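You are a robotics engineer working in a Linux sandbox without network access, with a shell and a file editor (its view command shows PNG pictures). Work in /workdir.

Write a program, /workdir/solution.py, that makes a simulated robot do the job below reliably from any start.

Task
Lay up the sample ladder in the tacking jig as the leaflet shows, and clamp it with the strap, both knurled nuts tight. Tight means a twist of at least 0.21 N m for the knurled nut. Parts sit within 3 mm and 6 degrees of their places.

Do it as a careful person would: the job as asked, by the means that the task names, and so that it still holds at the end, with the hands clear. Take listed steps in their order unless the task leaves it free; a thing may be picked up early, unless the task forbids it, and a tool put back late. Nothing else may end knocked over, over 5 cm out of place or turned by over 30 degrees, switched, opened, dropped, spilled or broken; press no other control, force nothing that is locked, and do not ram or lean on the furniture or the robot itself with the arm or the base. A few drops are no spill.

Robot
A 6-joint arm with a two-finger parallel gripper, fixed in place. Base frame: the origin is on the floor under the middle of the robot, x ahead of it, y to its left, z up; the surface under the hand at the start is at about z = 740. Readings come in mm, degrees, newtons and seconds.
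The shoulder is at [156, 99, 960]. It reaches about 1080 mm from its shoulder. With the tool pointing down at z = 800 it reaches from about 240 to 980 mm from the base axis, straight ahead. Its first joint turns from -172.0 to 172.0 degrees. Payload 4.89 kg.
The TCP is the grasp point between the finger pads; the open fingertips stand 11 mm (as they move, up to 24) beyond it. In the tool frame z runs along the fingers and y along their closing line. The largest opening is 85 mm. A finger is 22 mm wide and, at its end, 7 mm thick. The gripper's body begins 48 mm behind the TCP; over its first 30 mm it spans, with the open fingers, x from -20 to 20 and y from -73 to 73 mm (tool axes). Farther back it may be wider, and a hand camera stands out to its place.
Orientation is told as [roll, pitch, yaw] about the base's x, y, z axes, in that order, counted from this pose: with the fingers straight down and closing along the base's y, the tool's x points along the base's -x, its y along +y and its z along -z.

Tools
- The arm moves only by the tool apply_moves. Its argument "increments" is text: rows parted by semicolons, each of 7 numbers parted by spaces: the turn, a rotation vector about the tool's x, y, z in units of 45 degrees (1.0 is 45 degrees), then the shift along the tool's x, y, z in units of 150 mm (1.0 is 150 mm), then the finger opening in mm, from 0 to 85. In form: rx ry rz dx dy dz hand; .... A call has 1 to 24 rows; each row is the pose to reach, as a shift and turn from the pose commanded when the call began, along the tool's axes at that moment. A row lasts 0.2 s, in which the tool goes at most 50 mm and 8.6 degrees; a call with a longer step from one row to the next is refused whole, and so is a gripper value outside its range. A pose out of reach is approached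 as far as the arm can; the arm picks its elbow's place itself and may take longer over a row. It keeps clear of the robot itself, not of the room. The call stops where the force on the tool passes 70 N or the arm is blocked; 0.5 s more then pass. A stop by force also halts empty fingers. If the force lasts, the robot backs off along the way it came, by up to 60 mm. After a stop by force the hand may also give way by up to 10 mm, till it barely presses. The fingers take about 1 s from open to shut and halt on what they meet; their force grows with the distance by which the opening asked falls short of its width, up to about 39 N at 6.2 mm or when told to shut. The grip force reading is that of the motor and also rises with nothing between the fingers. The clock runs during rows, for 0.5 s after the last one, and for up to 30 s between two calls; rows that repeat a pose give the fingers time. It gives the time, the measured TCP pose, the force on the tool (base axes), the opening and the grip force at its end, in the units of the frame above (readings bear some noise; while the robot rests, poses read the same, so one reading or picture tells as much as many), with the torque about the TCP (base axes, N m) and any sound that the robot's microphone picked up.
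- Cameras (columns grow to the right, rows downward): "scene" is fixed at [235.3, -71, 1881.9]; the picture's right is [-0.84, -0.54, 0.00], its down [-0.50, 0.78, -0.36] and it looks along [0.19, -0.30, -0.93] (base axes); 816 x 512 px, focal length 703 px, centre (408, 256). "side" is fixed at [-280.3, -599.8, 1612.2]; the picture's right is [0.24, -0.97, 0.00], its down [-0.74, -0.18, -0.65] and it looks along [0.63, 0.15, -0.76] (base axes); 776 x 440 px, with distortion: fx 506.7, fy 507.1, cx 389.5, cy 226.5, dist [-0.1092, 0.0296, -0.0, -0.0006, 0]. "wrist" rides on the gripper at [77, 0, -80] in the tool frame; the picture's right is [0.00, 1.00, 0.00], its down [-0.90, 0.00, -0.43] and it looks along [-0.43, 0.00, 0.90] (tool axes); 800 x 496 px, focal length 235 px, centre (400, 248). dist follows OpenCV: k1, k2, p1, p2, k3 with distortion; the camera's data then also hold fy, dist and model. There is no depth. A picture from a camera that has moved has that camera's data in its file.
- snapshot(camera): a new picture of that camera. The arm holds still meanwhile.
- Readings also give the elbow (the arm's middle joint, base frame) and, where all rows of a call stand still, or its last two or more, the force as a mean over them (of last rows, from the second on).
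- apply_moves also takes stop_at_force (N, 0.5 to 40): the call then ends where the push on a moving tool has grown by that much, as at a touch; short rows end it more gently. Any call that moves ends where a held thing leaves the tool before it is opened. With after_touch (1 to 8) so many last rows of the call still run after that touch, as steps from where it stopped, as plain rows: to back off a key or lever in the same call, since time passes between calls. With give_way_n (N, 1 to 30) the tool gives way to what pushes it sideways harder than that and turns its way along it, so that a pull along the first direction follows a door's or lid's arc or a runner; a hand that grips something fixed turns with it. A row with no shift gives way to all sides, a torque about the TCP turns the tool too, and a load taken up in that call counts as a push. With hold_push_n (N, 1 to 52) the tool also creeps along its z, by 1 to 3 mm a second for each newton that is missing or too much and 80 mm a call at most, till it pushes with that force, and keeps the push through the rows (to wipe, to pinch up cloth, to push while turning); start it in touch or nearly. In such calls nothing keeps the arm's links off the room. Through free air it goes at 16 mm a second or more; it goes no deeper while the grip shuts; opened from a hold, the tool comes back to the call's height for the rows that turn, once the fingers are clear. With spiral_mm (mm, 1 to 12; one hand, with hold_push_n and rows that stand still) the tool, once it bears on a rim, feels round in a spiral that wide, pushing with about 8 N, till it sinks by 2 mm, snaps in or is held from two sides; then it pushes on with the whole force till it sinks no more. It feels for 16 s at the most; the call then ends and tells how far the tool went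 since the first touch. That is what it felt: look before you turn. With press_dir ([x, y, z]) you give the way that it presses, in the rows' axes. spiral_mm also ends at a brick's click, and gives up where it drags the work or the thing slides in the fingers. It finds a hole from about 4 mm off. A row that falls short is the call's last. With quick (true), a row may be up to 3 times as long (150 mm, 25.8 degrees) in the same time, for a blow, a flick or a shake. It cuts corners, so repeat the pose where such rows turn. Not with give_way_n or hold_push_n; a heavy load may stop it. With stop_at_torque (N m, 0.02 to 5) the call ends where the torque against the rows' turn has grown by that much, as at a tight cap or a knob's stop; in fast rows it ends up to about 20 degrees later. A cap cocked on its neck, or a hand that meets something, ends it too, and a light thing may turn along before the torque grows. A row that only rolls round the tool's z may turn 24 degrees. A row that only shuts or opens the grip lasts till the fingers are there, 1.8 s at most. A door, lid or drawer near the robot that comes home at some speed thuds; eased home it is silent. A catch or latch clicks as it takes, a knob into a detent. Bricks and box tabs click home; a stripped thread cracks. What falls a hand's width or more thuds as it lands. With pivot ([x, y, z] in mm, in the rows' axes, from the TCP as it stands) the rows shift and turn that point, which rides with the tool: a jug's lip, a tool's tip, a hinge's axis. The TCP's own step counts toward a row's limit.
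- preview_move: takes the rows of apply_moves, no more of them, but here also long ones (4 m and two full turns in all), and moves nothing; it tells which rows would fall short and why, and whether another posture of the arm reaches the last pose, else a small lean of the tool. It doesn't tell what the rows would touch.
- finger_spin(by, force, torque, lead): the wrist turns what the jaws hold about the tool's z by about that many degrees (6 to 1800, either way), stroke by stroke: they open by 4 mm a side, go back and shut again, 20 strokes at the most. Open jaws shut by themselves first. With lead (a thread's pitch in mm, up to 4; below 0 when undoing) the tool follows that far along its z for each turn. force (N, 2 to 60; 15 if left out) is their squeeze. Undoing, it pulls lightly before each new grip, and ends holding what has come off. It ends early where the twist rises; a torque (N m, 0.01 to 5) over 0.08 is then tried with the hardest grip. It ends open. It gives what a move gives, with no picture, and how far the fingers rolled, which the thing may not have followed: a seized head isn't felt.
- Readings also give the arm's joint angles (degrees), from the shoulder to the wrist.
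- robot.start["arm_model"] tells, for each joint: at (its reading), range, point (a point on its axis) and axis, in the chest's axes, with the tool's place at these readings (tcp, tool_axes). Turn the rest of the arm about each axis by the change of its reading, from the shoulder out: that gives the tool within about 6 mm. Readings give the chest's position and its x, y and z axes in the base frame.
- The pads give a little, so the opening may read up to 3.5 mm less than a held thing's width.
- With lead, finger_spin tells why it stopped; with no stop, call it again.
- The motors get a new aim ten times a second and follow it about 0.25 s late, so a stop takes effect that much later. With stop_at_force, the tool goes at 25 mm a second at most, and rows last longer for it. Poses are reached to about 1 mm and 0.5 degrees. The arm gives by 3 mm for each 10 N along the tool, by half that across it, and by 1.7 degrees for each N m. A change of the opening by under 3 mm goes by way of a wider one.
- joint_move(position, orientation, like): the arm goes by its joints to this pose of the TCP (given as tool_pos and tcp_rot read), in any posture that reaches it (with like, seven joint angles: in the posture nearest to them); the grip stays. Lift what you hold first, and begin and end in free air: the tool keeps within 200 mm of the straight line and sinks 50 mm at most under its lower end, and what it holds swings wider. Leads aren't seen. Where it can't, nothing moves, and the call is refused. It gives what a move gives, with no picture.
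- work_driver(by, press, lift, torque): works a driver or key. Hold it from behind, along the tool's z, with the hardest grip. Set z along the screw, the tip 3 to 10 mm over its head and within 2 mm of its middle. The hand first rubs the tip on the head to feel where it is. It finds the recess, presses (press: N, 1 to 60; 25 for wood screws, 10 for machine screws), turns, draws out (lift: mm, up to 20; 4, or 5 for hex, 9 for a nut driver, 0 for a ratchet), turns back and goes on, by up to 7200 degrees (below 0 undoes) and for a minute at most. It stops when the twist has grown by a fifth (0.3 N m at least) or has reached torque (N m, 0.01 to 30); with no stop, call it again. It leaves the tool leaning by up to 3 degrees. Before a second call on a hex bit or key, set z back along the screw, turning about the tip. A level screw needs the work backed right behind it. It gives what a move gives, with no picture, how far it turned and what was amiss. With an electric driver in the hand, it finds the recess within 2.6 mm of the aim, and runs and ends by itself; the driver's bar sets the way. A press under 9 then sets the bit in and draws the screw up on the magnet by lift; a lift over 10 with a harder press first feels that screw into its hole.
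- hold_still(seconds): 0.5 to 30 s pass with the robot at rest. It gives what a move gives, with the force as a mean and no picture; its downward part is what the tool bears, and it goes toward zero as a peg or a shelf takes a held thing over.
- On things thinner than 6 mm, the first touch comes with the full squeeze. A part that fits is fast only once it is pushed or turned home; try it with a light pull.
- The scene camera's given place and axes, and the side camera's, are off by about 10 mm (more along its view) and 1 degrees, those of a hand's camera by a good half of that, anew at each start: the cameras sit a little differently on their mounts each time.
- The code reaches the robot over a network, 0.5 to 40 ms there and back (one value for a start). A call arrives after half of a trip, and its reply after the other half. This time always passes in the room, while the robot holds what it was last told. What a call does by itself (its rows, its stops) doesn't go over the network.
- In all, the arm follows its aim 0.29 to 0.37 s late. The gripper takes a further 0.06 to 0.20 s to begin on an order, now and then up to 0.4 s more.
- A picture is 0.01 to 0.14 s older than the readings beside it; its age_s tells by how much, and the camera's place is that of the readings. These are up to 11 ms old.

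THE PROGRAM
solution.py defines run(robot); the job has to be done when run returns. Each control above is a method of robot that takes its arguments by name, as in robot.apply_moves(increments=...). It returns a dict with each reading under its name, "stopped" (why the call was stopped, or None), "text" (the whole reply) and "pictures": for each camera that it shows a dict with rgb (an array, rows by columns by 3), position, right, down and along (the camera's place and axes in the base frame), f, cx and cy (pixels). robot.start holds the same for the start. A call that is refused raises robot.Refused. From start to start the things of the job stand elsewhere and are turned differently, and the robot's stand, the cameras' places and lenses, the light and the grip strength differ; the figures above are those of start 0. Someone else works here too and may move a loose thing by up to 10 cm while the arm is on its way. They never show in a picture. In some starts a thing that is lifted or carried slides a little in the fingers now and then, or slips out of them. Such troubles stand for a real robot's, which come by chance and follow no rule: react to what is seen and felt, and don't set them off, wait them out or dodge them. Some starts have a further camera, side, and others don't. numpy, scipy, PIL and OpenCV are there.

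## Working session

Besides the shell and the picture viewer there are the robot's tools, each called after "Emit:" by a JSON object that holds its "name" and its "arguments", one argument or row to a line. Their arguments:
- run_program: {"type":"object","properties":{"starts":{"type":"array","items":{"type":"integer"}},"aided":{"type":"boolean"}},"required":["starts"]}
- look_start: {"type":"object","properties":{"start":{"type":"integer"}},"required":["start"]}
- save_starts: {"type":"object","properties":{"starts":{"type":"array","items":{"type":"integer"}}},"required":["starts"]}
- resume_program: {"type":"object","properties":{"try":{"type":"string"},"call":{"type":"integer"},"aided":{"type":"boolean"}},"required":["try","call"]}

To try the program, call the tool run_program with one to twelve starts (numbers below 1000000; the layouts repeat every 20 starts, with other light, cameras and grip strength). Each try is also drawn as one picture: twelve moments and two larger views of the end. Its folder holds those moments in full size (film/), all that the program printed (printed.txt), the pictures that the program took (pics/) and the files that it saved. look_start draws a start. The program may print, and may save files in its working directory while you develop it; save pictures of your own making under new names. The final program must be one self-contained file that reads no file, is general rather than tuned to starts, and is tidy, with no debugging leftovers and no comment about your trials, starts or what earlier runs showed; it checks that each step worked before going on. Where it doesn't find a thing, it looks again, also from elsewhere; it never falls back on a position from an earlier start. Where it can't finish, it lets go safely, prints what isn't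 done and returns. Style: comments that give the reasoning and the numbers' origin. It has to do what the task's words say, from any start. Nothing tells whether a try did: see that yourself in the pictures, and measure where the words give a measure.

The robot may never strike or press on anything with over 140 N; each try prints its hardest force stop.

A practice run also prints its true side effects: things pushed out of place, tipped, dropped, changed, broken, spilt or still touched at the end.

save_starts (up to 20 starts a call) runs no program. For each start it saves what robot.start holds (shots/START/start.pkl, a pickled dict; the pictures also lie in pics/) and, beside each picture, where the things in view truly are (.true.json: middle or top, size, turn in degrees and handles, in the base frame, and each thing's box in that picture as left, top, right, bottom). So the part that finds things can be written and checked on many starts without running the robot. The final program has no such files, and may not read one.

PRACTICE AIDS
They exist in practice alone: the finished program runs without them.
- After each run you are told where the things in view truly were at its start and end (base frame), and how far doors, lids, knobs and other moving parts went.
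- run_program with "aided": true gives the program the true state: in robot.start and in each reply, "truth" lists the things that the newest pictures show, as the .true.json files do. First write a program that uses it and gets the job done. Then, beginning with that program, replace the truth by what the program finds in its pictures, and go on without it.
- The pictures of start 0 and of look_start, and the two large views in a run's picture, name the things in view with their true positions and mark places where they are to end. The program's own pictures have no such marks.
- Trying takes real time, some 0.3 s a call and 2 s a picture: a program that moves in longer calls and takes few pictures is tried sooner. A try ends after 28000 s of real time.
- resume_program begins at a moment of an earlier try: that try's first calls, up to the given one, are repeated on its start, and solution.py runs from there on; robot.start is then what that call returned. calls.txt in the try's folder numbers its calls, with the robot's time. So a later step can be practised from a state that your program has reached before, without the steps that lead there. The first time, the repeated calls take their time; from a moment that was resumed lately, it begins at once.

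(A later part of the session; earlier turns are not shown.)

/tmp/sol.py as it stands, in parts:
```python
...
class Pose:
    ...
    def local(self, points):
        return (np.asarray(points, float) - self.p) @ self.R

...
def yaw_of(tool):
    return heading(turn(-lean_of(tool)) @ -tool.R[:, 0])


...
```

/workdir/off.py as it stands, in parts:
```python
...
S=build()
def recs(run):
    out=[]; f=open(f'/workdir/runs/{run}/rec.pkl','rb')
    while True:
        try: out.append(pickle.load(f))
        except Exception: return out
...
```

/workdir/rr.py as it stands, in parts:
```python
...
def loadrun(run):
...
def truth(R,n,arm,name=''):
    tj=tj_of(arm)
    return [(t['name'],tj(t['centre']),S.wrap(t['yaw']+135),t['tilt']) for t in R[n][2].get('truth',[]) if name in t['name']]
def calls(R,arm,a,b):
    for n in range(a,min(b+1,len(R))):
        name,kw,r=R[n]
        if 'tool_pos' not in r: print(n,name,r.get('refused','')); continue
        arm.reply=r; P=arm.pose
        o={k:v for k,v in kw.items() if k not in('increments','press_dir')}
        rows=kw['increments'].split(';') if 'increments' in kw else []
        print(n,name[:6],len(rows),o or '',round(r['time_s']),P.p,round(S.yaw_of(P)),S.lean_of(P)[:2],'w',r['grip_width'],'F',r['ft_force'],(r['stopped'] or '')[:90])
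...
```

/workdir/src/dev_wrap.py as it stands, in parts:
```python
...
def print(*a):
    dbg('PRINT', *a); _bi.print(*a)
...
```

Emit:
{"name": "run_program", "arguments": {
  "starts": [1,2,3,5,6,8,17,18],
  "aided": true
}}

```text
start 1: the program ran to its end; ended at 1618 s after 717 calls; force stops 0; side effects: none; picture: runs/009_start1/film.png
truly, at the start (base frame, mm): thick curved bar middle [900.0, -83.0, 765.0], turned -45.0 degrees; thin curved bar middle [925.0, 46.0, 746.0], turned 137.0 degrees; long end bar middle [313.0, -479.0, 764.0], turned -135.0 degrees; short cross bar middle [264.0, -440.0, 764.0], turned -134.0 degrees; short cross bar middle [296.0, -454.0, 764.0], turned -135.0 degrees; short cross bar middle [335.0, -500.0, 764.0], turned -135.0 degrees; short cross bar middle [355.0, -525.0, 764.0], turned -135.0 degrees; short cross bar middle [397.0, -570.0, 764.0], turned -135.0 degrees; short cross bar middle [423.0, -588.0, 764.0], turned -135.0 degrees; long end bar middle [377.0, -546.0, 764.0], turned -135.0 degrees; stop pin middle [609.0, -514.0, 763.0], turned 167.0 degrees; stop pin middle [423.0, -672.0, 771.0], turned -45.0 degrees; stop pin middle [637.0, -817.0, 763.0], turned 99.0 degrees; stop pin middle [570.0, -756.0, 763.0], turned -172.0 degrees; hold-down strap middle [940.0, -43.0, 763.0], turned -45.0 degrees; clamp washer middle [511.0, -579.0, 759.0], turned -135.0 degrees
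truly, at the end (base frame, mm): thick curved bar middle [665.0, -339.0, 771.0], turned -135.0 degrees; thin curved bar middle [595.0, -269.0, 772.0], turned -135.0 degrees; long end bar middle [520.0, -410.0, 782.0], turned 126.0 degrees; short cross bar middle [587.0, -355.0, 782.0], turned -49.0 degrees; short cross bar middle [554.0, -383.0, 782.0], turned 129.0 degrees; short cross bar middle [621.0, -325.0, 782.0], turned -46.0 degrees; short cross bar middle [680.0, -263.0, 782.0], turned 139.0 degrees; short cross bar middle [651.0, -295.0, 782.0], turned -44.0 degrees; short cross bar middle [710.0, -229.0, 782.0], turned -39.0 degrees; long end bar middle [735.0, -195.0, 782.0], turned 144.0 degrees; stop pin middle [715.0, -136.0, 776.0], turned 167.0 degrees; stop pin middle [797.0, -193.0, 776.0], turned -147.0 degrees; stop pin middle [519.0, -472.0, 776.0], turned 175.0 degrees; stop pin middle [462.0, -390.0, 776.0], turned -172.0 degrees; hold-down strap middle [626.0, -301.0, 791.0], turned -135.0 degrees; knurled nut middle [488.0, -438.0, 807.0], turned 179.0 degrees
Setback with a stop pin: stopped in row 1: the held thing left the tool; the commanded pose is now the measured one
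Setback with a short cross bar: stopped in row 7: the held thing left the tool; the commanded pose is now the measured one
The ladder is laid up and clamped.

start 2: the program did not end by itself; ended at 685 s after 376 calls; force stops 0; side effects: none; picture: runs/009_start2/film.png
truly, at the start (base frame, mm): thick curved bar middle [723.0, -189.0, 765.0], turned -45.0 degrees; thin curved bar middle [594.0, -236.0, 761.0], turned -29.0 degrees; long end bar middle [137.0, -585.0, 764.0], turned -135.0 degrees; short cross bar middle [91.0, -543.0, 764.0], turned -135.0 degrees; short cross bar middle [111.0, -567.0, 764.0], turned -135.0 degrees; short cross bar middle [159.0, -607.0, 764.0], turned -135.0 degrees; short cross bar middle [178.0, -631.0, 764.0], turned -135.0 degrees; short cross bar middle [220.0, -677.0, 764.0], turned -135.0 degrees; short cross bar middle [246.0, -694.0, 764.0], turned -135.0 degrees; long end bar middle [200.0, -653.0, 764.0], turned -135.0 degrees; stop pin middle [237.0, -931.0, 763.0], turned 175.0 degrees; stop pin middle [346.0, -854.0, 763.0], turned 135.0 degrees; stop pin middle [433.0, -883.0, 763.0], turned 57.0 degrees; stop pin middle [399.0, -803.0, 763.0], turned 17.0 degrees; hold-down strap middle [763.0, -149.0, 763.0], turned -45.0 degrees; clamp washer middle [335.0, -685.0, 759.0], turned -135.0 degrees
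truly, at the end (base frame, mm): thick curved bar middle [489.0, -446.0, 771.0], turned -135.0 degrees; thin curved bar middle [418.0, -376.0, 772.0], turned -135.0 degrees; long end bar middle [137.0, -585.0, 764.0], turned -135.0 degrees; short cross bar middle [378.0, -489.0, 782.0], turned 129.0 degrees; short cross bar middle [411.0, -462.0, 782.0], turned 131.0 degrees; short cross bar middle [443.0, -432.0, 782.0], turned 134.0 degrees; short cross bar middle [503.0, -369.0, 782.0], turned -41.0 degrees; short cross bar middle [475.0, -401.0, 782.0], turned 136.0 degrees; short cross bar middle [532.0, -334.0, 782.0], turned 141.0 degrees; long end bar middle [200.0, -652.0, 764.0], turned -135.0 degrees; stop pin middle [342.0, -578.0, 776.0], turned 175.0 degrees; stop pin middle [285.0, -496.0, 776.0], turned 135.0 degrees; stop pin middle [620.0, -299.0, 776.0], turned 57.0 degrees; stop pin middle [538.0, -242.0, 776.0], turned 17.0 degrees; hold-down strap middle [763.0, -149.0, 763.0], turned -45.0 degrees; clamp washer middle [335.0, -685.0, 759.0], turned -135.0 degrees

start 3: the program ran to its end; ended at 2042 s after 767 calls; force stops 0; side effects: none; picture: runs/009_start3/film.png
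truly, at the start (base frame, mm): thick curved bar middle [759.0, -153.0, 765.0], turned -45.0 degrees; thin curved bar middle [498.0, -370.0, 758.0], turned 45.0 degrees; long end bar middle [172.0, -549.0, 764.0], turned -135.0 degrees; short cross bar middle [126.0, -508.0, 764.0], turned -135.0 degrees; short cross bar middle [146.0, -532.0, 764.0], turned -135.0 degrees; short cross bar middle [194.0, -571.0, 764.0], turned -135.0 degrees; short cross bar middle [214.0, -595.0, 764.0], turned -135.0 degrees; short cross bar middle [256.0, -641.0, 764.0], turned -135.0 degrees; short cross bar middle [282.0, -659.0, 764.0], turned -135.0 degrees; long end bar middle [236.0, -617.0, 764.0], turned -135.0 degrees; stop pin middle [188.0, -775.0, 763.0], turned 3.0 degrees; stop pin middle [289.0, -518.0, 753.0], turned -78.0 degrees; stop pin middle [234.0, -815.0, 763.0], turned -129.0 degrees; stop pin middle [514.0, -599.0, 763.0], turned -138.0 degrees; hold-down strap middle [798.0, -114.0, 763.0], turned -45.0 degrees; clamp washer middle [370.0, -650.0, 759.0], turned -135.0 degrees
truly, at the end (base frame, mm): thick curved bar middle [523.0, -411.0, 771.0], turned -135.0 degrees; thin curved bar middle [454.0, -341.0, 772.0], turned -135.0 degrees; long end bar middle [379.0, -480.0, 782.0], turned -54.0 degrees; short cross bar middle [413.0, -453.0, 782.0], turned -51.0 degrees; short cross bar middle [447.0, -426.0, 782.0], turned 131.0 degrees; short cross bar middle [479.0, -396.0, 782.0], turned 134.0 degrees; short cross bar middle [539.0, -333.0, 782.0], turned -41.0 degrees; short cross bar middle [509.0, -364.0, 782.0], turned -44.0 degrees; short cross bar middle [567.0, -300.0, 782.0], turned 141.0 degrees; long end bar middle [593.0, -264.0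, 782.0], turned 144.0 degrees; stop pin middle [320.0, -460.0, 776.0], turned 4.0 degrees; stop pin middle [656.0, -264.0, 776.0], turned -27.0 degrees; stop pin middle [377.0, -542.0, 776.0], turned -129.0 degrees; stop pin middle [573.0, -206.0, 776.0], turned -138.0 degrees; hold-down strap middle [484.0, -371.0, 790.0], turned -135.0 degrees; clamp washer middle [622.0, -233.0, 797.0], turned -135.0 degrees
Not done: the nuts are not tight

start 5: the simulator could not run this start; take another

start 6: the program ran to its end; ended at 971 s after 601 calls; force stops 0; side effects: none; picture: runs/009_start6/film.png
truly, at the start (base frame, mm): thick curved bar middle [758.0, -83.0, 765.0], turned -45.0 degrees; thin curved bar middle [656.0, -121.0, 746.0], turned 132.0 degrees; long end bar middle [172.0, -479.0, 764.0], turned -135.0 degrees; short cross bar middle [126.0, -437.0, 764.0], turned -135.0 degrees; short cross bar middle [153.0, -455.0, 764.0], turned -135.0 degrees; short cross bar middle [194.0, -501.0, 764.0], turned -135.0 degrees; short cross bar middle [214.0, -525.0, 764.0], turned -135.0 degrees; short cross bar middle [255.0, -571.0, 764.0], turned -135.0 degrees; short cross bar middle [282.0, -588.0, 764.0], turned -135.0 degrees; long end bar middle [236.0, -546.0, 764.0], turned -135.0 degrees; stop pin middle [589.0, -438.0, 763.0], turned 116.0 degrees; stop pin middle [256.0, -321.0, 763.0], turned -57.0 degrees; stop pin middle [416.0, -601.0, 771.0], turned 86.0 degrees; stop pin middle [455.0, -712.0, 748.0], turned -61.0 degrees; hold-down strap middle [798.0, -43.0, 763.0], turned -45.0 degrees; clamp washer middle [370.0, -579.0, 759.0], turned -135.0 degrees
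truly, at the end (base frame, mm): thick curved bar middle [523.0, -341.0, 771.0], turned -135.0 degrees; thin curved bar middle [656.0, -121.0, 746.0], turned 132.0 degrees; long end bar middle [172.0, -479.0, 764.0], turned -135.0 degrees; short cross bar middle [126.0, -437.0, 764.0], turned -135.0 degrees; short cross bar middle [153.0, -455.0, 764.0], turned -135.0 degrees; short cross bar middle [194.0, -501.0, 764.0], turned -135.0 degrees; short cross bar middle [214.0, -525.0, 764.0], turned -135.0 degrees; short cross bar middle [255.0, -571.0, 764.0], turned -135.0 degrees; short cross bar middle [282.0, -588.0, 764.0], turned -135.0 degrees; long end bar middle [236.0, -546.0, 764.0], turned -135.0 degrees; stop pin middle [574.0, -136.0, 776.0], turned 116.0 degrees; stop pin middle [656.0, -193.0, 776.0], turned -57.0 degrees; stop pin middle [320.0, -390.0, 776.0], turned 86.0 degrees; stop pin middle [377.0, -472.0, 776.0], turned -28.0 degrees; hold-down strap middle [798.0, -43.0, 763.0], turned -45.0 degrees; clamp washer middle [370.0, -579.0, 759.0], turned -135.0 degrees
Setback with a stop pin: the stop pin has moved
Setback with a thin curved bar: the fingers came down on something
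Setback with a thin curved bar: the fingers came down on something
Setback with a thin curved bar: the fingers came down on something
Setback with a thin curved bar: the fingers came down on something
Setback with a thin curved bar: the fingers came down on something
Setback with a thin curved bar: the fingers came down on something
Setback with a thin curved bar: the fingers came down on something
Setback with a thin curved bar: the fingers came down on something
Setback with a thin curved bar: the fingers came down on something
Setback with a thin curved bar: the fingers came down on something
Setback with a thin curved bar: the fingers came down on something
Setback with a thin curved bar: the fingers came down on something
Setback with a thin curved bar: the fingers came down on something
Setback with a thin curved bar: the fingers came down on something
Stopped: no thin curved bar could be brought to its place
Not done: a thin curved bar is not in its place; a short cross bar is not in its place; a long end bar is not in its place; a strap is not in its place; a washer is not in its place; a knurled nut is not in its place; the nuts are not tight

start 8: the program ran to its end; ended at 1583 s after 673 calls; force stops 0; side effects: none; picture: runs/009_start8/film.png
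truly, at the start (base frame, mm): thick curved bar middle [794.0, -189.0, 765.0], turned -45.0 degrees; thin curved bar middle [594.0, -228.0, 754.0], turned -4.0 degrees; long end bar middle [207.0, -585.0, 764.0], turned -135.0 degrees; short cross bar middle [161.0, -543.0, 764.0], turned -135.0 degrees; short cross bar middle [181.0, -567.0, 764.0], turned -135.0 degrees; short cross bar middle [229.0, -607.0, 764.0], turned -135.0 degrees; short cross bar middle [249.0, -631.0, 764.0], turned -135.0 degrees; short cross bar middle [291.0, -677.0, 764.0], turned -135.0 degrees; short cross bar middle [317.0, -694.0, 764.0], turned -135.0 degrees; long end bar middle [271.0, -653.0, 764.0], turned -135.0 degrees; stop pin middle [517.0, -627.0, 763.0], turned 38.0 degrees; stop pin middle [392.0, -878.0, 763.0], turned -57.0 degrees; stop pin middle [425.0, -907.0, 763.0], turned 31.0 degrees; stop pin middle [313.0, -897.0, 763.0], turned -87.0 degrees; hold-down strap middle [834.0, -149.0, 763.0], turned -45.0 degrees; clamp washer middle [405.0, -685.0, 759.0], turned -135.0 degrees
truly, at the end (base frame, mm): thick curved bar middle [560.0, -446.0, 771.0], turned -135.0 degrees; thin curved bar middle [489.0, -376.0, 772.0], turned 45.0 degrees; long end bar middle [414.0, -515.0, 782.0], turned -53.0 degrees; short cross bar middle [449.0, -489.0, 782.0], turned 129.0 degrees; short cross bar middle [482.0, -461.0, 782.0], turned 131.0 degrees; short cross bar middle [514.0, -431.0, 782.0], turned -46.0 degrees; short cross bar middle [574.0, -368.0, 782.0], turned 139.0 degrees; short cross bar middle [545.0, -401.0, 782.0], turned -44.0 degrees; short cross bar middle [603.0, -335.0, 782.0], turned 141.0 degrees; long end bar middle [628.0, -300.0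, 782.0], turned 144.0 degrees; stop pin middle [609.0, -242.0, 776.0], turned -75.0 degrees; stop pin middle [692.0, -299.0, 776.0], turned -57.0 degrees; stop pin middle [413.0, -578.0, 776.0], turned 31.0 degrees; stop pin middle [355.0, -496.0, 776.0], turned -87.0 degrees; hold-down strap middle [520.0, -406.0, 790.0], turned -135.0 degrees; clamp washer middle [658.0, -268.0, 797.0], turned -135.0 degrees
Setback with a stop pin: stopped in row 15: the held thing left the tool; the commanded pose is now the measured one
Setback with a thin curved bar: stopped in row 14: the held thing left the tool; the commanded pose is now the measured one
The ladder is laid up and clamped.

start 17: the simulator could not run this start; take another

start 18: the program ran to its end; ended at 1462 s after 642 calls; force stops 0; side effects: none; picture: runs/009_start18/film.png
truly, at the start (base frame, mm): thick curved bar middle [865.0, -118.0, 765.0], turned -45.0 degrees; thin curved bar middle [776.0, -328.0, 761.0], turned 34.0 degrees; long end bar middle [278.0, -514.0, 764.0], turned -135.0 degrees; short cross bar middle [232.0, -472.0, 764.0], turned -135.0 degrees; short cross bar middle [252.0, -496.0, 764.0], turned -135.0 degrees; short cross bar middle [300.0, -536.0, 764.0], turned -135.0 degrees; short cross bar middle [320.0, -560.0, 764.0], turned -135.0 degrees; short cross bar middle [362.0, -606.0, 764.0], turned -135.0 degrees; short cross bar middle [388.0, -624.0, 764.0], turned -135.0 degrees; long end bar middle [342.0, -582.0, 764.0], turned -135.0 degrees; stop pin middle [808.0, -417.0, 763.0], turned 38.0 degrees; stop pin middle [275.0, -736.0, 763.0], turned -156.0 degrees; stop pin middle [580.0, -544.0, 763.0], turned -78.0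 degrees; stop pin middle [558.0, -861.0, 763.0], turned 8.0 degrees; hold-down strap middle [904.0, -78.0, 763.0], turned -45.0 degrees; clamp washer middle [476.0, -614.0, 759.0], turned -135.0 degrees
truly, at the end (base frame, mm): thick curved bar middle [630.0, -375.0, 771.0], turned -135.0 degrees; thin curved bar middle [559.0, -305.0, 772.0], turned -135.0 degrees; long end bar middle [484.0, -444.0, 782.0], turned 126.0 degrees; short cross bar middle [519.0, -419.0, 782.0], turned 129.0 degrees; short cross bar middle [552.0, -391.0, 782.0], turned 131.0 degrees; short cross bar middle [585.0, -361.0, 782.0], turned 134.0 degrees; short cross bar middle [645.0, -298.0, 782.0], turned 139.0 degrees; short cross bar middle [615.0, -330.0, 782.0], turned 136.0 degrees; short cross bar middle [674.0, -264.0, 782.0], turned 141.0 degrees; long end bar middle [699.0, -230.0, 782.0], turned 144.0 degrees; stop pin middle [680.0, -172.0, 776.0], turned 38.0 degrees; stop pin middle [426.0, -425.0, 776.0], turned -156.0 degrees; stop pin middle [762.0, -228.0, 776.0], turned -78.0 degrees; stop pin middle [483.0, -507.0, 776.0], turned 83.0 degrees; hold-down strap middle [591.0, -336.0, 791.0], turned 45.0 degrees; clamp washer middle [728.0, -198.0, 798.0], turned -135.0 degrees
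Setback with a knurled nut: the knurled nut has moved
The ladder is laid up and clamped.
```

```bash
cd /workdir; for s in 1 2 3 5 6 8 17 18; do echo "== $s"; ls runs/009_start$s 2>/dev/null | tr '\n' ' '; tail -3 runs/009_start$s/log.txt | cut -c1-200; done; cat runs/009_start2/printed.txt | tail; tail -3 runs/009_start2/calls.txt; free -m; df -h /workdir | tail -1; du -sh runs; cat /sys/fs/cgroup/memory.max /sys/fs/cgroup/memory.peak /sys/fs/cgroup/memory.events
```

```text
== 1
calls.txt film film.png log.txt pics printed.txt rec.pkl solution.py 717 found stop pin [array([-179.9,  -54. ,   41.6])] missing 0
717 PRINT The ladder is laid up and clamped.
717 real 1799.08 cpu 166.88
== 2
calls.txt film film.png log.txt pics printed.txt rec.pkl solution.py 367 gripped 7.4 [ 0.4 -0.5 -0.5] [ 0.   0.2 -0.2]
371 over [ 0.6 -0.5 29.9] [-0.1 -0.2  0.2]
372 lowered [ 0.1 -0.   0.4] [-0.8, -0.1, 0.7] [0.0, 0.01, 0.02] 7.2
== 3
calls.txt film film.png log.txt pics printed.txt rec.pkl solution.py 767   check stop pin [-197.    45.7   40.4] [-197.    45.9   40.5] 0.98
767 PRINT Not done: the nuts are not tight
767 real 2062.92 cpu 152.03
== 5
log.txt pics printed.txt rec.pkl solution.py 169 lowered [-0.3  0.4  0.1] [0.3, 0.0, -2.7] [-0.02, -0.01, -0.01] 14.0
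180 confirm thick curved bar [ 0. 64. 31.] [ 0.5 65.  29.3] [-0.   0.   0.2] 0.98
180 ==== place 5 thin curved bar attempt 1 t 287.7
== 6
calls.txt film film.png log.txt pics printed.txt rec.pkl solution.py 600 PRINT Stopped: no thin curved bar could be brought to its place
601 PRINT Not done: a thin curved bar is not in its place; a short cross bar is not in its place; a long end bar is not in its place; a strap is not in its place; a washer is not in its place; a knurl
601 real 1574.67 cpu 202.25
== 8
calls.txt film film.png log.txt pics printed.txt rec.pkl solution.py 673   check stop pin [179.5 -53.1  40.5] [179.5 -53.2  40.5] 0.8
673 PRINT The ladder is laid up and clamped.
673 real 1799.72 cpu 168.66
== 17
log.txt pics printed.txt rec.pkl solution.py 211 ==== place 5 thin curved bar attempt 1 t 329.4
211 plan thin curved bar [-215.   -31.2   18.9] False 22.73 ((0, -8, 0, 315), 0, 2) 30 24 [-300.  -12.   24.] [(116, 8), (120, 45)]
219 confirm thin curved bar [-215.   -31.2   18.9] [-215.6  -31.9   18.6] [ 0.1 -0.1 -0.1] 0.96
== 18
calls.txt film film.png log.txt pics printed.txt rec.pkl solution.py 642 found stop pin [array([-179.5,  -54. ,   41.6])] missing 0
642 PRINT The ladder is laid up and clamped.
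642 real 1732.74 cpu 154.46
374 646.6 s apply_moves
375 652.8 s apply_moves
376 684.7 s apply_moves
               total        used        free      shared  buff/cache   available
Mem:            3987         374        3542          13         294        3612
Swap:              0           0           0
/dev/vda        252G  3.4G   78G   5% /
1.9G	runscat: /sys/fs/cgroup/memory.max: No such file or directory
cat: /sys/fs/cgroup/memory.peak: No such file or directory
cat: /sys/fs/cgroup/memory.events: No such file or directory
```

```bash
cd /workdir && dmesg 2>/dev/null | grep -i -E "killed|oom" | tail -6 | cut -c1-220; echo; grep -v -E "cand|check" runs/009_start3/log.txt | awk '/==== place 18/{f=1} f' | cut -c1-190 | head -40; tail -32 runs/009_start18/log.txt | cut -c1-150
```

```text
508 ==== place 18 knurled nut attempt 1 t 964.0
508 plan knurled nut [316.5 341.9  10. ] False 6.51 ((20, 0, 180, 0), 0, 4.5) 46 40 [276. 312.  10.] [(90, 20), (90, 20)]
512 confirm knurled nut [316.5 341.9  10. ] [316.4 341.8  10. ] [ 0.   0.  -0.2] 1.0
512 plan knurled nut [316.4 341.8  10. ] False 6.5 ((20, 0, 180, 0), 0, 4.5) 46 40 [276. 312.  10.] [(90, 20), (90, 20)]
514 last look [-0.1  0.3  0. ] 0.98
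518 gripped 29.9 [-0.8  0.4  0.2] [-0.1 -0.2  0.3]
522 over [ 0.2  0.3 21.8] [-0.   0.2  0.2]
523 lowered [-0.3 -0.4 -0.1] [-0.1, 0.7, 0.1] [0.0, -0.01, -0.01] 29.9
530 confirm knurled nut [275.7 311.6   9.9] [275.8 311.5  10. ] [ 0.  -0.2 -0.1] 1.0
530 ==== place 18 knurled nut attempt 2 t 998.7
530 plan knurled nut [275.8 311.5  10. ] True 0.6 ((0, 0, 0, 0), 0, 8) 46 40 [195.   0.  70.] [(90, 0), (90, 0)]
534 confirm knurled nut [275.8 311.5  10. ] [275.8 311.7  10. ] [0. 0. 0.] 1.0
534 plan knurled nut [275.8 311.7  10. ] True 0.6 ((0, 0, 0, 0), 0, 8) 46 40 [195.   0.  70.] [(90, 0), (90, 0)]
536 last look [-0.2 -0.   0. ] 1.0
540 gripped 29.9 [ 1.  -1.2 -0.1] [-0.1  0.1 -0.2]
544   in hand 0 [ 0.1  0.1 -0.2] [-0. -0. -0.] 1.0
544   in hand 4 [ 0.   0.1 -0.2] [-0. -0. -0.] 1.0
544   in hand 8 [ 0.   0.1 -0.1] [-0. -0. -0.] 1.0
544   in hand 12 [-0.   0.1 12. ] [0. 0. 0.] 0.0
544   in hand 16 [-0.   0.1 16. ] [0. 0. 0.] 0.0
545 over [-0.1  0.6 28.9] [-0.  -0.3 -0.2]
546 lowered [-0.1 -0.2  7.2] [-0.7, -0.1, -0.2] [0.01, -0.09, 0.02] 29.9
547 spiral [-0.   1.6  4.5] stopped in row 3: it sank and bears again, or is held from two sides; the commanded pose is now the measured one
548 spun {'by': 720, 'lead': 1.25, 'torque': 0.33} 720.0 None [195.    0.8  88.6] 45.5
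556 confirm knurled nut [195.    0.   72.9] [195.2   0.2  75.7] [0. 0. 0.] 0.92
558 nut 195.0 5.16 0.99
561 spun {'by': np.float64(1198.6525239253524), 'lead': 1.25, 'torque': 0.33} 1080.0 None [195.    0.4  90.1] 44.3
565 nut -195.0 5.1 0.93
568 spun {'by': np.float64(1180.8683155193194), 'lead': 1.25, 'torque': 0.33} 1040.0 None [-195.     0.2   91.5] 44.3
571 nut 195.0 1.45 1.0
574 spun {'by': 150, 'lead': 1.25, 'torque': 0.33} 150.0 None [194.2   1.7  89.6] 44.3
578 nut -195.0 1.62 0.92
581 spun {'by': np.float64(178.34995090457323), 'lead': 1.25, 'torque': 0.33} 178.0 None [-195.2    0.1   89.5] 45.2
584 nut 195.0 0.77 0.99
587 spun {'by': 150, 'lead': 1.25, 'torque': 0.33} 150.0 None [194.9   0.5  90.8] 44.4
591 nut -195.0 0.93 0.98
594 spun {'by': 150, 'lead': 1.25, 'torque': 0.33} 150.0 None [-194.5    0.7   89.6] 45.3
597 nut 195.0 0.48 1.0
600 spun {'by': 150, 'lead': 1.25, 'torque': 0.33} 150.0 None [195.2   0.1  89.2] 45.0
604 nut -195.0 0.36 1.0
572 spun {'by': np.float64(1210.3056780638808), 'lead': 1.25, 'torque': 0.33} 1070.0 None [194.6   0.3  91.3] 44.7
576 nut -195.0 4.9 0.98
579 spun {'by': np.float64(1122.0193031939598), 'lead': 1.25, 'torque': 0.33} 1030.0 None [-195.2    0.5   90.4] 44.7
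582 nut 195.0 2.09 1.0
585 spun {'by': np.float64(312.74121127787976), 'lead': 1.25, 'torque': 0.33} 313.0 None [194.7   0.6  91.3] 44.6
588 nut -195.0 1.73 0.98
592 spun {'by': np.float64(209.0569369785726), 'lead': 1.25, 'torque': 0.33} 209.0 None [-195.2    0.4   89.6] 44.6
595 nut 195.0 0.99 1.0
598 spun {'by': 150, 'lead': 1.25, 'torque': 0.33} 103.0 the twist at the wrist rose to the torque asked for [194.9   0.2  90.1] 44.3
601 nut -195.0 0.99 0.97
605 spun {'by': 150, 'lead': 1.25, 'torque': 0.33} 150.0 None [-195.1    0.4   90.3] 45.1
608 nut 195.0 0.43 0.98
611 spun {'by': 150, 'lead': 1.25, 'torque': 0.33} 0.0 the twist at the wrist rose to the torque asked for [194.6  -0.3  89.3] 45.2
614 nut -195.0 0.46 0.98
617 spun {'by': 150, 'lead': 1.25, 'torque': 0.33} 40.0 the twist at the wrist rose to the torque asked for [-195.1    0.9   91.4] 44.0
620 nut 195.0 0.7 1.0
623 spun {'by': 150, 'lead': 1.25, 'torque': 0.33} 9.0 the twist at the wrist rose to the torque asked for [194.9   0.6  89.2] 45.4
626 nut -195.0 0.66 1.0
630 spun {'by': 150, 'lead': 1.25, 'torque': 0.33} 1.0 the twist at the wrist rose to the torque asked for [-195.     0.7   90. ] 44.3
642   check knurled nut [-195.     0.    71.3] [-194.9    0.    71.1] 0.85
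642   check knurled nut [195.    0.   70.5] [195.    0.1  70.3] 0.84
642   check stop pin [-178.6  -53.2   42.2] [-178.6  -53.2   42.2] 0.49
642 gone stop pin [-178.6  -53.2   42.2] [-178.6  -53.2   42.2] 0.49
642   check stop pin [-196.7   45.1   40.8] [-196.7   45.2   40.8] 0.76
642   check stop pin [196.8  45.8  40.5] [196.8  45.7  40.5] 0.8
642   cand stop pin 0.56 [-178.6  -53.2   42.2] [-179.5  -54.    41.6] 0.72
642   cand stop pin 0.55 [-181.   -51.5   29.9] [-179.9  -54.2   34.5] 0.62
642   cand stop pin 0.54 [-181.9  -51.9   30.7] [-179.9  -54.2   34.3] 0.65
642   cand stop pin 0.5 [-183.1  -55.    32.7] [-178.1  -53.4   41. ] 0.51
642 found stop pin [array([-179.5,  -54. ,   41.6])] missing 0
642 PRINT The ladder is laid up and clamped.
642 real 1732.74 cpu 154.46
```

```bash
cd /workdir && grep -v -E "cand|check" runs/009_start6/log.txt | awk '/==== place 5/{f=1} f' | cut -c1-190 | head -14; python3 - <<'EOF'
from rr import *
R=recs('009_start6')
import re
n=[int(l.split()[0]) for l in open('runs/009_start6/log.txt') if 'came down' in l][0]
V,R,arm=loadrun('009_start6')
calls(R,arm,n-5,n+1)
k=max(i for i in V if i<n); v=V[k]
print(truth(R,k,arm,'thin'))
cv2.imwrite('/tmp/a.png',v.rgb[...,::-1])
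EOF
```

```text
244 ==== place 5 thin curved bar attempt 1 t 407.7
244 plan thin curved bar [-239.2   -6.8    6. ] False 13.73 ((0, 16, 180, 0), 0, 4.5) 17.0 24 [-264.   72.   24.] [(86, 0), (89, 0)]
252 confirm thin curved bar [-239.2   -6.8    6. ] [-239.5   -6.3    6. ] [-0.  -0.   0.1] 0.91
252 plan thin curved bar [-239.5   -6.3    6. ] False 13.73 ((0, 16, 180, 0), 0, 4.5) 17.0 24 [-264.   72.   24.] [(86, 0), (89, 0)]
254 last look [-0.5 -0.2 -0. ] 0.79
257 PRINT Setback with a thin curved bar: the fingers came down on something
269 ==== place 5 thin curved bar attempt 2 t 445.3
269 plan thin curved bar [-239.5   -6.3    6. ] False 13.73 ((0, 16, 180, 0), 0, 4.5) 17.0 24 [-264.   72.   24.] [(86, 0), (89, 0)]
277 confirm thin curved bar [-239.5   -6.3    6. ] [-239.9   -5.9    6. ] [ 0.  -0.  -0.2] 0.92
277 plan thin curved bar [-239.9   -5.9    6. ] False 13.72 ((0, 16, 180, 0), 0, 4.5) 17.0 24 [-264.   72.   24.] [(86, 0), (89, 0)]
279 last look [-0.1  0.2 -0. ] 0.8
282 PRINT Setback with a thin curved bar: the fingers came down on something
294 ==== place 5 thin curved bar attempt 3 t 520.0
294 plan thin curved bar [-239.9   -5.9    6. ] False 13.72 ((0, 16, 180, 0), 0, 4.5) 17.0 24 [-264.   72.   24.] [(86, 0), (89, 0)]
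252 snapshot 
253 apply_ 6  425 [-241.1  -21.5   93.4] 86 [-0.  -0.4] w 16.8 F [0.9, 0.1, 0.3] 
254 snapshot 
255 apply_ 1  426 [-240.3  -22.2   92.3] 86 [-0.  -0.4] w 16.8 F [0.6, -0.3, 0.4] 
256 apply_ 5 {'stop_at_force': 10} 429 [-241.4  -24.5   44. ] 86 [-0.  -0.4] w 16.8 F [0.3, -0.2, -0.7] 
257 apply_ 4 {'stop_at_force': 7} 431 [-241.2  -23.    30.6] 86 [-0.  -0.4] w 16.8 F [1.3, 0.6, 0.4] stopped in row 4: the force on the tool changed by as much as was asked; the commanded pos
258 apply_ 6  433 [-239.4  -24.4  115.3] 86 [-0.1  0.1] w 17.3 F [0.1, 0.6, -0.5] 
[('thin curved bar', array([-248. ,   -5.4,    6. ]), -93.0, 0)]
```

View /tmp/a.png

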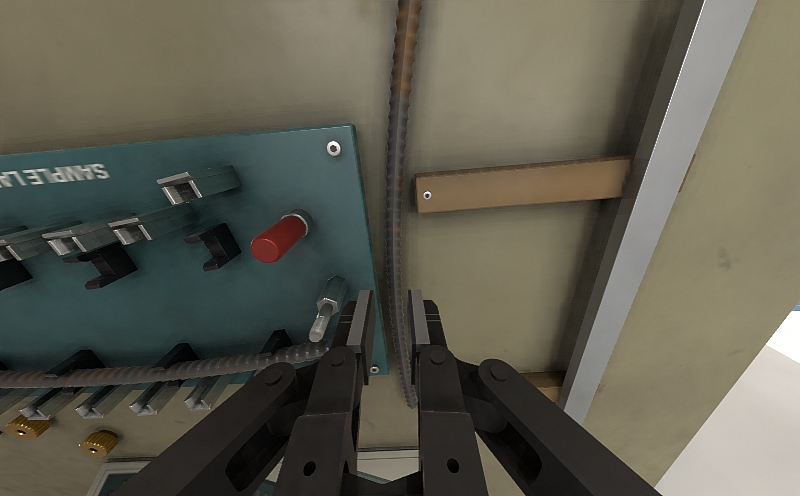

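```bash
cd /workdir && python3 - <<'EOF'
from rr import *
V,R,arm=loadrun('009_start6')
for n in [int(l.split()[0]) for l in open('runs/009_start6/log.txt') if 'came down' in l]:
    arm.reply=R[n][2]; P=arm.pose
    print(n,P.p,round(S.yaw_of(P)),R[n][2]['grip_width'],R[n][2]['ft_force'],R[n][2]['moment'],'stud top in tool',P.local([-195,0,67]))
print(R[257][2]['text'])
print(R[257][1])
EOF
grep "plan thin" runs/009_start6/log.txt | awk 'NR%2==0' | cut -c1-150; grep -E "^[0-9]+ (nut|spun)" runs/009_start3/log.txt | tail -46 | cut -c1-130
```

```text
257 [-241.2  -23.    30.6] 86 16.8 [1.3, 0.6, 0.4] [0.02, -0.03, 0.04] stud top in tool [-26.3 -44.6 -36.1]
282 [-241.3  -21.6   30.5] 86 16.9 [-0.7, 0.1, 1.3] [0.01, 0.01, 0.01] stud top in tool [-24.7 -44.6 -36.6]
307 [-242.2  -23.2   30.8] 85 17.3 [0.2, -0.3, 0.2] [-0.02, 0.02, -0.02] stud top in tool [-26.9 -45.1 -36.2]
332 [-242.3  -21.6   30.5] 86 17.3 [0.4, -0.1, 0.2] [-0.04, 0.0, 0.0] stud top in tool [-25.1 -45.6 -36.3]
358 [-240.4  -20.3   30.5] 85 17.3 [1.0, 1.3, 1.2] [0.03, -0.01, 0.0] stud top in tool [-23.6 -43.8 -36.5]
384 [-241.3  -23.2   30.5] 86 16.6 [-0.2, 0.6, 0.1] [-0.01, 0.05, 0.0] stud top in tool [-26.5 -44.5 -36.5]
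409 [-241.3  -22.    30.8] 86 16.8 [0.9, -1.0, 0.4] [-0.02, 0.01, 0.0] stud top in tool [-25.7 -44.4 -36.2]
434 [-241.4  -22.5   30.5] 85 16.7 [0.0, -0.2, 1.0] [-0.05, 0.02, -0.02] stud top in tool [-26.  -44.6 -36.4]
460 [-242.3  -23.2   30.5] 86 17.1 [0.2, -0.3, 0.0] [-0.01, 0.02, -0.01] stud top in tool [-26.7 -45.5 -36.4]
485 [-242.7  -21.    30.6] 86 16.6 [0.1, -0.3, 0.9] [-0.02, 0.02, 0.0] stud top in tool [-24.6 -46.  -36.3]
510 [-241.4  -22.7   30.7] 86 17.0 [1.5, 1.4, 0.5] [-0.01, -0.04, 0.02] stud top in tool [-26.2 -44.4 -36.4]
536 [-241.6  -22.2   30.6] 86 17.2 [-0.6, 0.5, 1.2] [-0.01, -0.02, -0.01] stud top in tool [-25.5 -44.9 -36.3]
561 [-241.1  -23.    30.5] 86 16.5 [0.3, 0.3, 1.0] [-0.01, -0.02, 0.03] stud top in tool [-26.3 -44.4 -36.4]
588 [-241.1  -22.2   30.4] 86 16.3 [-0.1, -0.1, -0.6] [0.0, -0.01, 0.0] stud top in tool [-25.6 -44.4 -36.3]
time_s: 430.7
tool_pos: [638.8, -113.4, 770.4]
tcp_rot: [-0.4, 0.0, -49.2]
ft_force: [1.3, 0.6, 0.4]
moment: [0.02, -0.03, 0.04]
grip_width: 16.8
gripper_force: 0.1
joint angles: [-24.1, 32.7, 0.0, 108.4, 140.9, 90.3, 25.1]
elbow: [269.8, -87.3, 1318.2]
joints allow a turn about the tool's z of: [150.0, -200.0]
chest position: [-0.0, 0.1, 960.0]
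chest axes: [[1.0, 0.0, 0.0], [0.0, 1.0, 0.0], [0.0, 0.0, 1.0]]
stopped in row 4: the force on the tool changed by as much as was asked; the commanded pose now lies on the row's line, as far along as the tool got
{'increments': '-0.000406 -0.000212 -0.000048 -0.000902 -0.000224 0.027820 17.000000;-0.000812 -0.000425 -0.000096 -0.001803 -0.000448 0.055641 17.000000;-0.001219 -0.000637 -0.000144 -0.002705 -0.000672 0.083461 17.000000;-0.001625 -0.000849 -0.000192 -0.003606 -0.000895 0.111281 17.000000', 'stop_at_force': 7}
252 plan thin curved bar [-239.5   -6.3    6. ] False 13.73 ((0, 16, 180, 0), 0, 4.5) 17.0 24 [-264.   72.   24.] [(86, 0), (89, 0)]
277 plan thin curved bar [-239.9   -5.9    6. ] False 13.72 ((0, 16, 180, 0), 0, 4.5) 17.0 24 [-264.   72.   24.] [(86, 0), (89, 0)]
302 plan thin curved bar [-239.9   -6.     6. ] False 13.73 ((0, 16, 180, 0), 0, 4.5) 17.0 24 [-264.   72.   24.] [(86, 0), (89, 0)]
327 plan thin curved bar [-239.9   -6.     6. ] False 13.72 ((0, 16, 180, 0), 0, 4.5) 17.0 24 [-264.   72.   24.] [(86, 0), (89, 0)]
352 plan thin curved bar [-239.6   -5.8    6. ] False 13.72 ((0, 16, 180, 0), 0, 4.5) 17.0 24 [-264.   72.   24.] [(86, 0), (89, 0)]
378 plan thin curved bar [-240.1   -6.2    6. ] False 13.73 ((0, 16, 180, 0), 0, 4.5) 17.0 24 [-264.   72.   24.] [(86, 0), (89, 0)]
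404 plan thin curved bar [-239.9   -6.     6. ] False 13.72 ((0, 16, 180, 0), 0, 4.5) 17.0 24 [-264.   72.   24.] [(86, 0), (89, 0)]
429 plan thin curved bar [-239.9   -5.9    6. ] False 13.73 ((0, 16, 180, 0), 0, 4.5) 17.0 24 [-264.   72.   24.] [(86, 0), (89, 0)]
454 plan thin curved bar [-239.8   -6.1    6. ] False 13.73 ((0, 16, 180, 0), 0, 4.5) 17.0 24 [-264.   72.   24.] [(86, 0), (89, 0)]
480 plan thin curved bar [-239.9   -6.1    6. ] False 13.73 ((0, 16, 180, 0), 0, 4.5) 17.0 24 [-264.   72.   24.] [(86, 0), (89, 0)]
505 plan thin curved bar [-240.   -6.    6.] False 13.73 ((0, 16, 180, 0), 0, 4.5) 17.0 24 [-264.   72.   24.] [(86, 0), (89, 0)]
530 plan thin curved bar [-239.9   -6.     6. ] False 13.73 ((0, 16, 180, 0), 0, 4.5) 17.0 24 [-264.   72.   24.] [(86, 0), (89, 0)]
556 plan thin curved bar [-239.8   -6.     6. ] False 13.72 ((0, 16, 180, 0), 0, 4.5) 17.0 24 [-264.   72.   24.] [(86, 0), (89, 0)]
581 plan thin curved bar [-239.7   -6.1    6. ] False 13.73 ((0, 16, 180, 0), 0, 4.5) 17.0 24 [-264.   72.   24.] [(86, 0), (89, 0)]
604 nut -195.0 0.36 1.0
607 spun {'by': 150, 'lead': 1.25, 'torque': 0.33} 140.0 the twist at the wrist rose to the torque asked for [-195.     0.1   89.3
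610 nut 195.0 0.15 1.0
613 spun {'by': 150, 'lead': 1.25, 'torque': 0.33} 150.0 None [194.8   0.3  90. ] 44.9
616 nut -195.0 -0.34 1.0
619 spun {'by': 150, 'lead': 1.25, 'torque': 0.33} 118.0 the twist at the wrist rose to the torque asked for [-194.8    0.5   88.6
622 nut 195.0 0.35 0.96
625 spun {'by': 150, 'lead': 1.25, 'torque': 0.33} 150.0 None [195.4   1.2  90. ] 44.6
629 nut -195.0 0.32 0.95
632 spun {'by': 150, 'lead': 1.25, 'torque': 0.33} 138.0 the twist at the wrist rose to the torque asked for [-195.4    0.1   87.6
635 nut 195.0 -0.05 1.0
638 spun {'by': 150, 'lead': 1.25, 'torque': 0.33} 150.0 None [195.4   0.   88. ] 44.9
642 nut -195.0 -0.14 1.0
645 spun {'by': 150, 'lead': 1.25, 'torque': 0.33} 150.0 None [-195.     0.1   87.4] 45.3
648 nut 195.0 0.28 1.0
651 spun {'by': 150, 'lead': 1.25, 'torque': 0.33} 150.0 None [194.9   0.3  88.2] 44.8
655 nut -195.0 0.35 0.97
658 spun {'by': 150, 'lead': 1.25, 'torque': 0.33} 150.0 None [-195.3   -0.5   88.4] 44.8
661 nut 195.0 0.87 0.97
664 spun {'by': 150, 'lead': 1.25, 'torque': 0.33} 150.0 None [195.2   0.4  89.7] 44.8
668 nut -195.0 0.04 1.0
671 spun {'by': 150, 'lead': 1.25, 'torque': 0.33} 150.0 None [-195.     0.6   87.9] 44.8
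674 nut 195.0 0.16 0.98
678 spun {'by': 150, 'lead': 1.25, 'torque': 0.33} 150.0 None [194.9   0.4  88.6] 44.8
682 nut -195.0 0.02 0.95
685 spun {'by': 150, 'lead': 1.25, 'torque': 0.33} 150.0 None [-194.7    0.7   87.8] 44.8
688 nut 195.0 0.05 1.0
692 spun {'by': 150, 'lead': 1.25, 'torque': 0.33} 150.0 None [195.4  -0.4  89.6] 44.8
696 nut -195.0 0.52 0.97
699 spun {'by': 150, 'lead': 1.25, 'torque': 0.33} 150.0 None [-194.9    0.2   88.9] 44.8
702 nut 195.0 0.16 0.98
706 spun {'by': 150, 'lead': 1.25, 'torque': 0.33} 150.0 None [194.7   0.8  87.2] 44.8
710 nut -195.0 0.04 0.98
714 spun {'by': 150, 'lead': 1.25, 'torque': 0.33} 150.0 None [-195.5    1.2   89.3] 44.8
717 nut 195.0 0.56 1.0
720 spun {'by': 150, 'lead': 1.25, 'torque': 0.33} 150.0 None [195.4  -0.4  89.1] 44.8
724 nut -195.0 -0.31 0.97
727 spun {'by': 150, 'lead': 1.25, 'torque': 0.33} 150.0 None [-194.8    0.4   87.8] 45.1
730 nut 195.0 0.03 1.0
734 spun {'by': 150, 'lead': 1.25, 'torque': 0.33} 150.0 None [195.3   0.1  89.2] 44.9
738 nut -195.0 0.22 0.98
742 spun {'by': 150, 'lead': 1.25, 'torque': 0.33} 150.0 None [-195.1    0.2   89.1] 44.7
745 nut 195.0 0.29 1.0
748 spun {'by': 150, 'lead': 1.25, 'torque': 0.33} 150.0 None [195.7  -0.4  88. ] 44.6
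752 nut -195.0 -0.21 0.97
755 spun {'by': 150, 'lead': 1.25, 'torque': 0.33} 18.0 the twist at the wrist rose to the torque asked for [-195.    -0.4   87.9]
```

```bash
cd /workdir && python3 - <<'EOF'
from rr import *
for run in ('009_start3','009_start1','009_start8','009_start18'):
    R=recs(run)
    print(run,'max grip',max(r.get('gripper_force',0) for _,_,r in R),[ (n,r['sound']) for n,(_,_,r) in enumerate(R) if r.get('sound')])
    print([(round(k['by']),round(r['fingers rolled']),int(bool(r['stopped'])),round(r['time_s']-R[n-1][2]['time_s'])) for n,(c,k,r) in enumerate(R) if c=='finger_spin'])
R=recs('009_start3')
for n in (607,613,720): print(R[n][2]['text'].split('chest axes')[1][-330:], R[n][2]['moment'])
print([t for t in R[-1][2]['truth'] if 'nut' in t['name']])
EOF
```

```text
009_start3 max grip 26.6 []
[(720, 720, 0, 52), (720, 720, 0, 43), (1199, 1080, 0, 65), (1181, 1040, 0, 65), (150, 150, 0, 9), (178, 178, 0, 19), (150, 150, 0, 9), (150, 150, 0, 17), (150, 150, 0, 9), (150, 140, 1, 26), (150, 150, 0, 18), (150, 118, 1, 35), (150, 150, 0, 10), (150, 138, 1, 39), (150, 150, 0, 10), (150, 150, 0, 46), (150, 150, 0, 10), (150, 150, 0, 27), (150, 150, 0, 10), (150, 150, 0, 28), (150, 150, 0, 10), (150, 150, 0, 28), (150, 150, 0, 10), (150, 150, 0, 28), (150, 150, 0, 9), (150, 150, 0, 28), (150, 150, 0, 10), (150, 150, 0, 27), (150, 150, 0, 9), (150, 150, 0, 28), (150, 150, 0, 10), (150, 18, 1, 13)]
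009_start1 max grip 29.5 []
[(720, 720, 0, 55), (720, 720, 0, 54), (1230, 1060, 0, 66), (979, 979, 0, 66), (201, 201, 0, 19), (150, 150, 0, 18), (150, 150, 0, 9), (150, 150, 0, 18), (150, 150, 0, 10), (150, 130, 1, 27), (150, 0, 1, 14), (150, 0, 1, 13), (150, 0, 1, 13)]
009_start8 max grip 44.4 []
[(720, 720, 0, 53), (720, 720, 0, 45), (1187, 1080, 0, 68), (1125, 1040, 0, 68), (205, 205, 0, 20), (150, 150, 0, 18), (150, 150, 0, 9), (150, 150, 0, 18), (150, 46, 1, 17), (150, 149, 0, 24), (150, 0, 1, 13), (150, 0, 1, 13), (150, 0, 1, 13), (150, 0, 1, 14)]
009_start18 max grip 40.4 []
[(720, 720, 0, 52), (720, 720, 0, 53), (1210, 1070, 0, 66), (1122, 1030, 0, 65), (313, 313, 0, 21), (209, 209, 0, 19), (150, 103, 1, 16), (150, 150, 0, 26), (150, 0, 1, 14), (150, 40, 1, 17), (150, 9, 1, 14), (150, 1, 1, 13)]
: [[1.0, 0.0, 0.0], [0.0, 1.0, 0.0], [0.0, 0.0, 1.0]]
fingers rolled: 140.0
strokes: 4
stopped: the twist at the wrist rose to the torque asked for [-0.01, 0.02, -0.01]
: [[1.0, 0.0, 0.0], [0.0, 1.0, 0.0], [0.0, 0.0, 1.0]]
fingers rolled: 150.0
strokes: 3 [0.0, 0.01, -0.01]
: [[1.0, 0.0, 0.0], [0.0, 1.0, 0.0], [0.0, 0.0, 1.0]]
fingers rolled: 150.0
strokes: 2 [-0.02, 0.02, -0.01]
[]
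```

```bash
cd /workdir && cat > solution.py <<'EOF'
import numpy as np
def run(robot):
    def mv(rows,**k):
        r=robot.apply_moves(increments=';'.join(' '.join('%.5f'%x for x in row) for row in rows),**k)
        print(r['tool_pos'],r['tcp_rot'],r['ft_force'],r['moment'],r['grip_width'],(r['stopped'] or '')[:60]); return r
    mv([[0,0,0,0,0,0,17]]*4)
    mv([[0,0,0,0,0,0,17]]*14,hold_push_n=15)
    r=robot.hold_still(seconds=1); print(r['tool_pos'],r['ft_force'],r['moment'])
    robot.snapshot(camera='wrist'); robot.snapshot(camera='scene')
    mv([[0,0,0,0,0,-10/150,17]]*2)
    mv([[0,0,0,15/150,0,0,17]]*2)
    mv([[0,0,0,0,0,i*2/150,17] for i in range(1,12)],stop_at_force=4)
EOF
```

```text
(no output)
```

Emit:
{"name": "resume_program", "arguments": {
  "try": "009_start6",
  "call": 257
}}

```text
start 6: the program ran to its end; ended at 441 s after 8 calls; force stops 0; side effects: none; picture: runs/010_start6/film.png
truly, at the start (base frame, mm): thick curved bar middle [758.0, -83.0, 765.0], turned -45.0 degrees; thin curved bar middle [656.0, -121.0, 746.0], turned 132.0 degrees; long end bar middle [172.0, -479.0, 764.0], turned -135.0 degrees; short cross bar middle [126.0, -437.0, 764.0], turned -135.0 degrees; short cross bar middle [153.0, -455.0, 764.0], turned -135.0 degrees; short cross bar middle [194.0, -501.0, 764.0], turned -135.0 degrees; short cross bar middle [214.0, -525.0, 764.0], turned -135.0 degrees; short cross bar middle [255.0, -571.0, 764.0], turned -135.0 degrees; short cross bar middle [282.0, -588.0, 764.0], turned -135.0 degrees; long end bar middle [236.0, -546.0, 764.0], turned -135.0 degrees; stop pin middle [589.0, -438.0, 763.0], turned 116.0 degrees; stop pin middle [256.0, -321.0, 763.0], turned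 -57.0 degrees; stop pin middle [416.0, -601.0, 771.0], turned 86.0 degrees; stop pin middle [455.0, -712.0, 748.0], turned -61.0 degrees; hold-down strap middle [798.0, -43.0, 763.0], turned -45.0 degrees; clamp washer middle [370.0, -579.0, 759.0], turned -135.0 degrees
truly, at the end (base frame, mm): thick curved bar middle [523.0, -341.0, 771.0], turned -135.0 degrees; thin curved bar middle [656.0, -121.0, 746.0], turned 132.0 degrees; long end bar middle [172.0, -479.0, 764.0], turned -135.0 degrees; short cross bar middle [126.0, -437.0, 764.0], turned -135.0 degrees; short cross bar middle [153.0, -455.0, 764.0], turned -135.0 degrees; short cross bar middle [194.0, -501.0, 764.0], turned -135.0 degrees; short cross bar middle [214.0, -525.0, 764.0], turned -135.0 degrees; short cross bar middle [255.0, -571.0, 764.0], turned -135.0 degrees; short cross bar middle [282.0, -588.0, 764.0], turned -135.0 degrees; long end bar middle [236.0, -546.0, 764.0], turned -135.0 degrees; stop pin middle [574.0, -136.0, 776.0], turned 116.0 degrees; stop pin middle [656.0, -193.0, 776.0], turned -57.0 degrees; stop pin middle [320.0, -390.0, 776.0], turned 86.0 degrees; stop pin middle [377.0, -472.0, 776.0], turned -28.0 degrees; hold-down strap middle [798.0, -43.0, 763.0], turned -45.0 degrees; clamp washer middle [370.0, -579.0, 759.0], turned -135.0 degrees
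[638.9, -113.5, 770.4] [-0.3, 0.0, -49.2] [0.8, 1.0, 0.7] [0.03, 0.0, 0.02] 16.8 
[638.6, -113.7, 770.2] [-0.6, -0.1, -49.2] [-0.4, 4.0, 16.0] [-0.07, 0.23, -0.04] 16.8 
[638.6, -113.8, 770.2] [-1.0, 3.5, 15.9] [-0.09, 0.22, 0.0]
[638.7, -113.5, 773.7] [0.1, 0.0, -49.2] [1.1, 1.0, -0.4] [0.01, -0.05, -0.02] 16.8 
[628.5, -102.1, 774.6] [0.0, -0.1, -49.2] [-0.3, -0.5, 0.9] [0.03, -0.01, 0.0] 17.0 
[628.3, -102.9, 770.5] [0.0, 0.0, -49.2] [-0.1, 0.6, -0.4] [0.03, -0.03, -0.02] 16.9 stopped in row 5: the force on the tool changed by as much a
```

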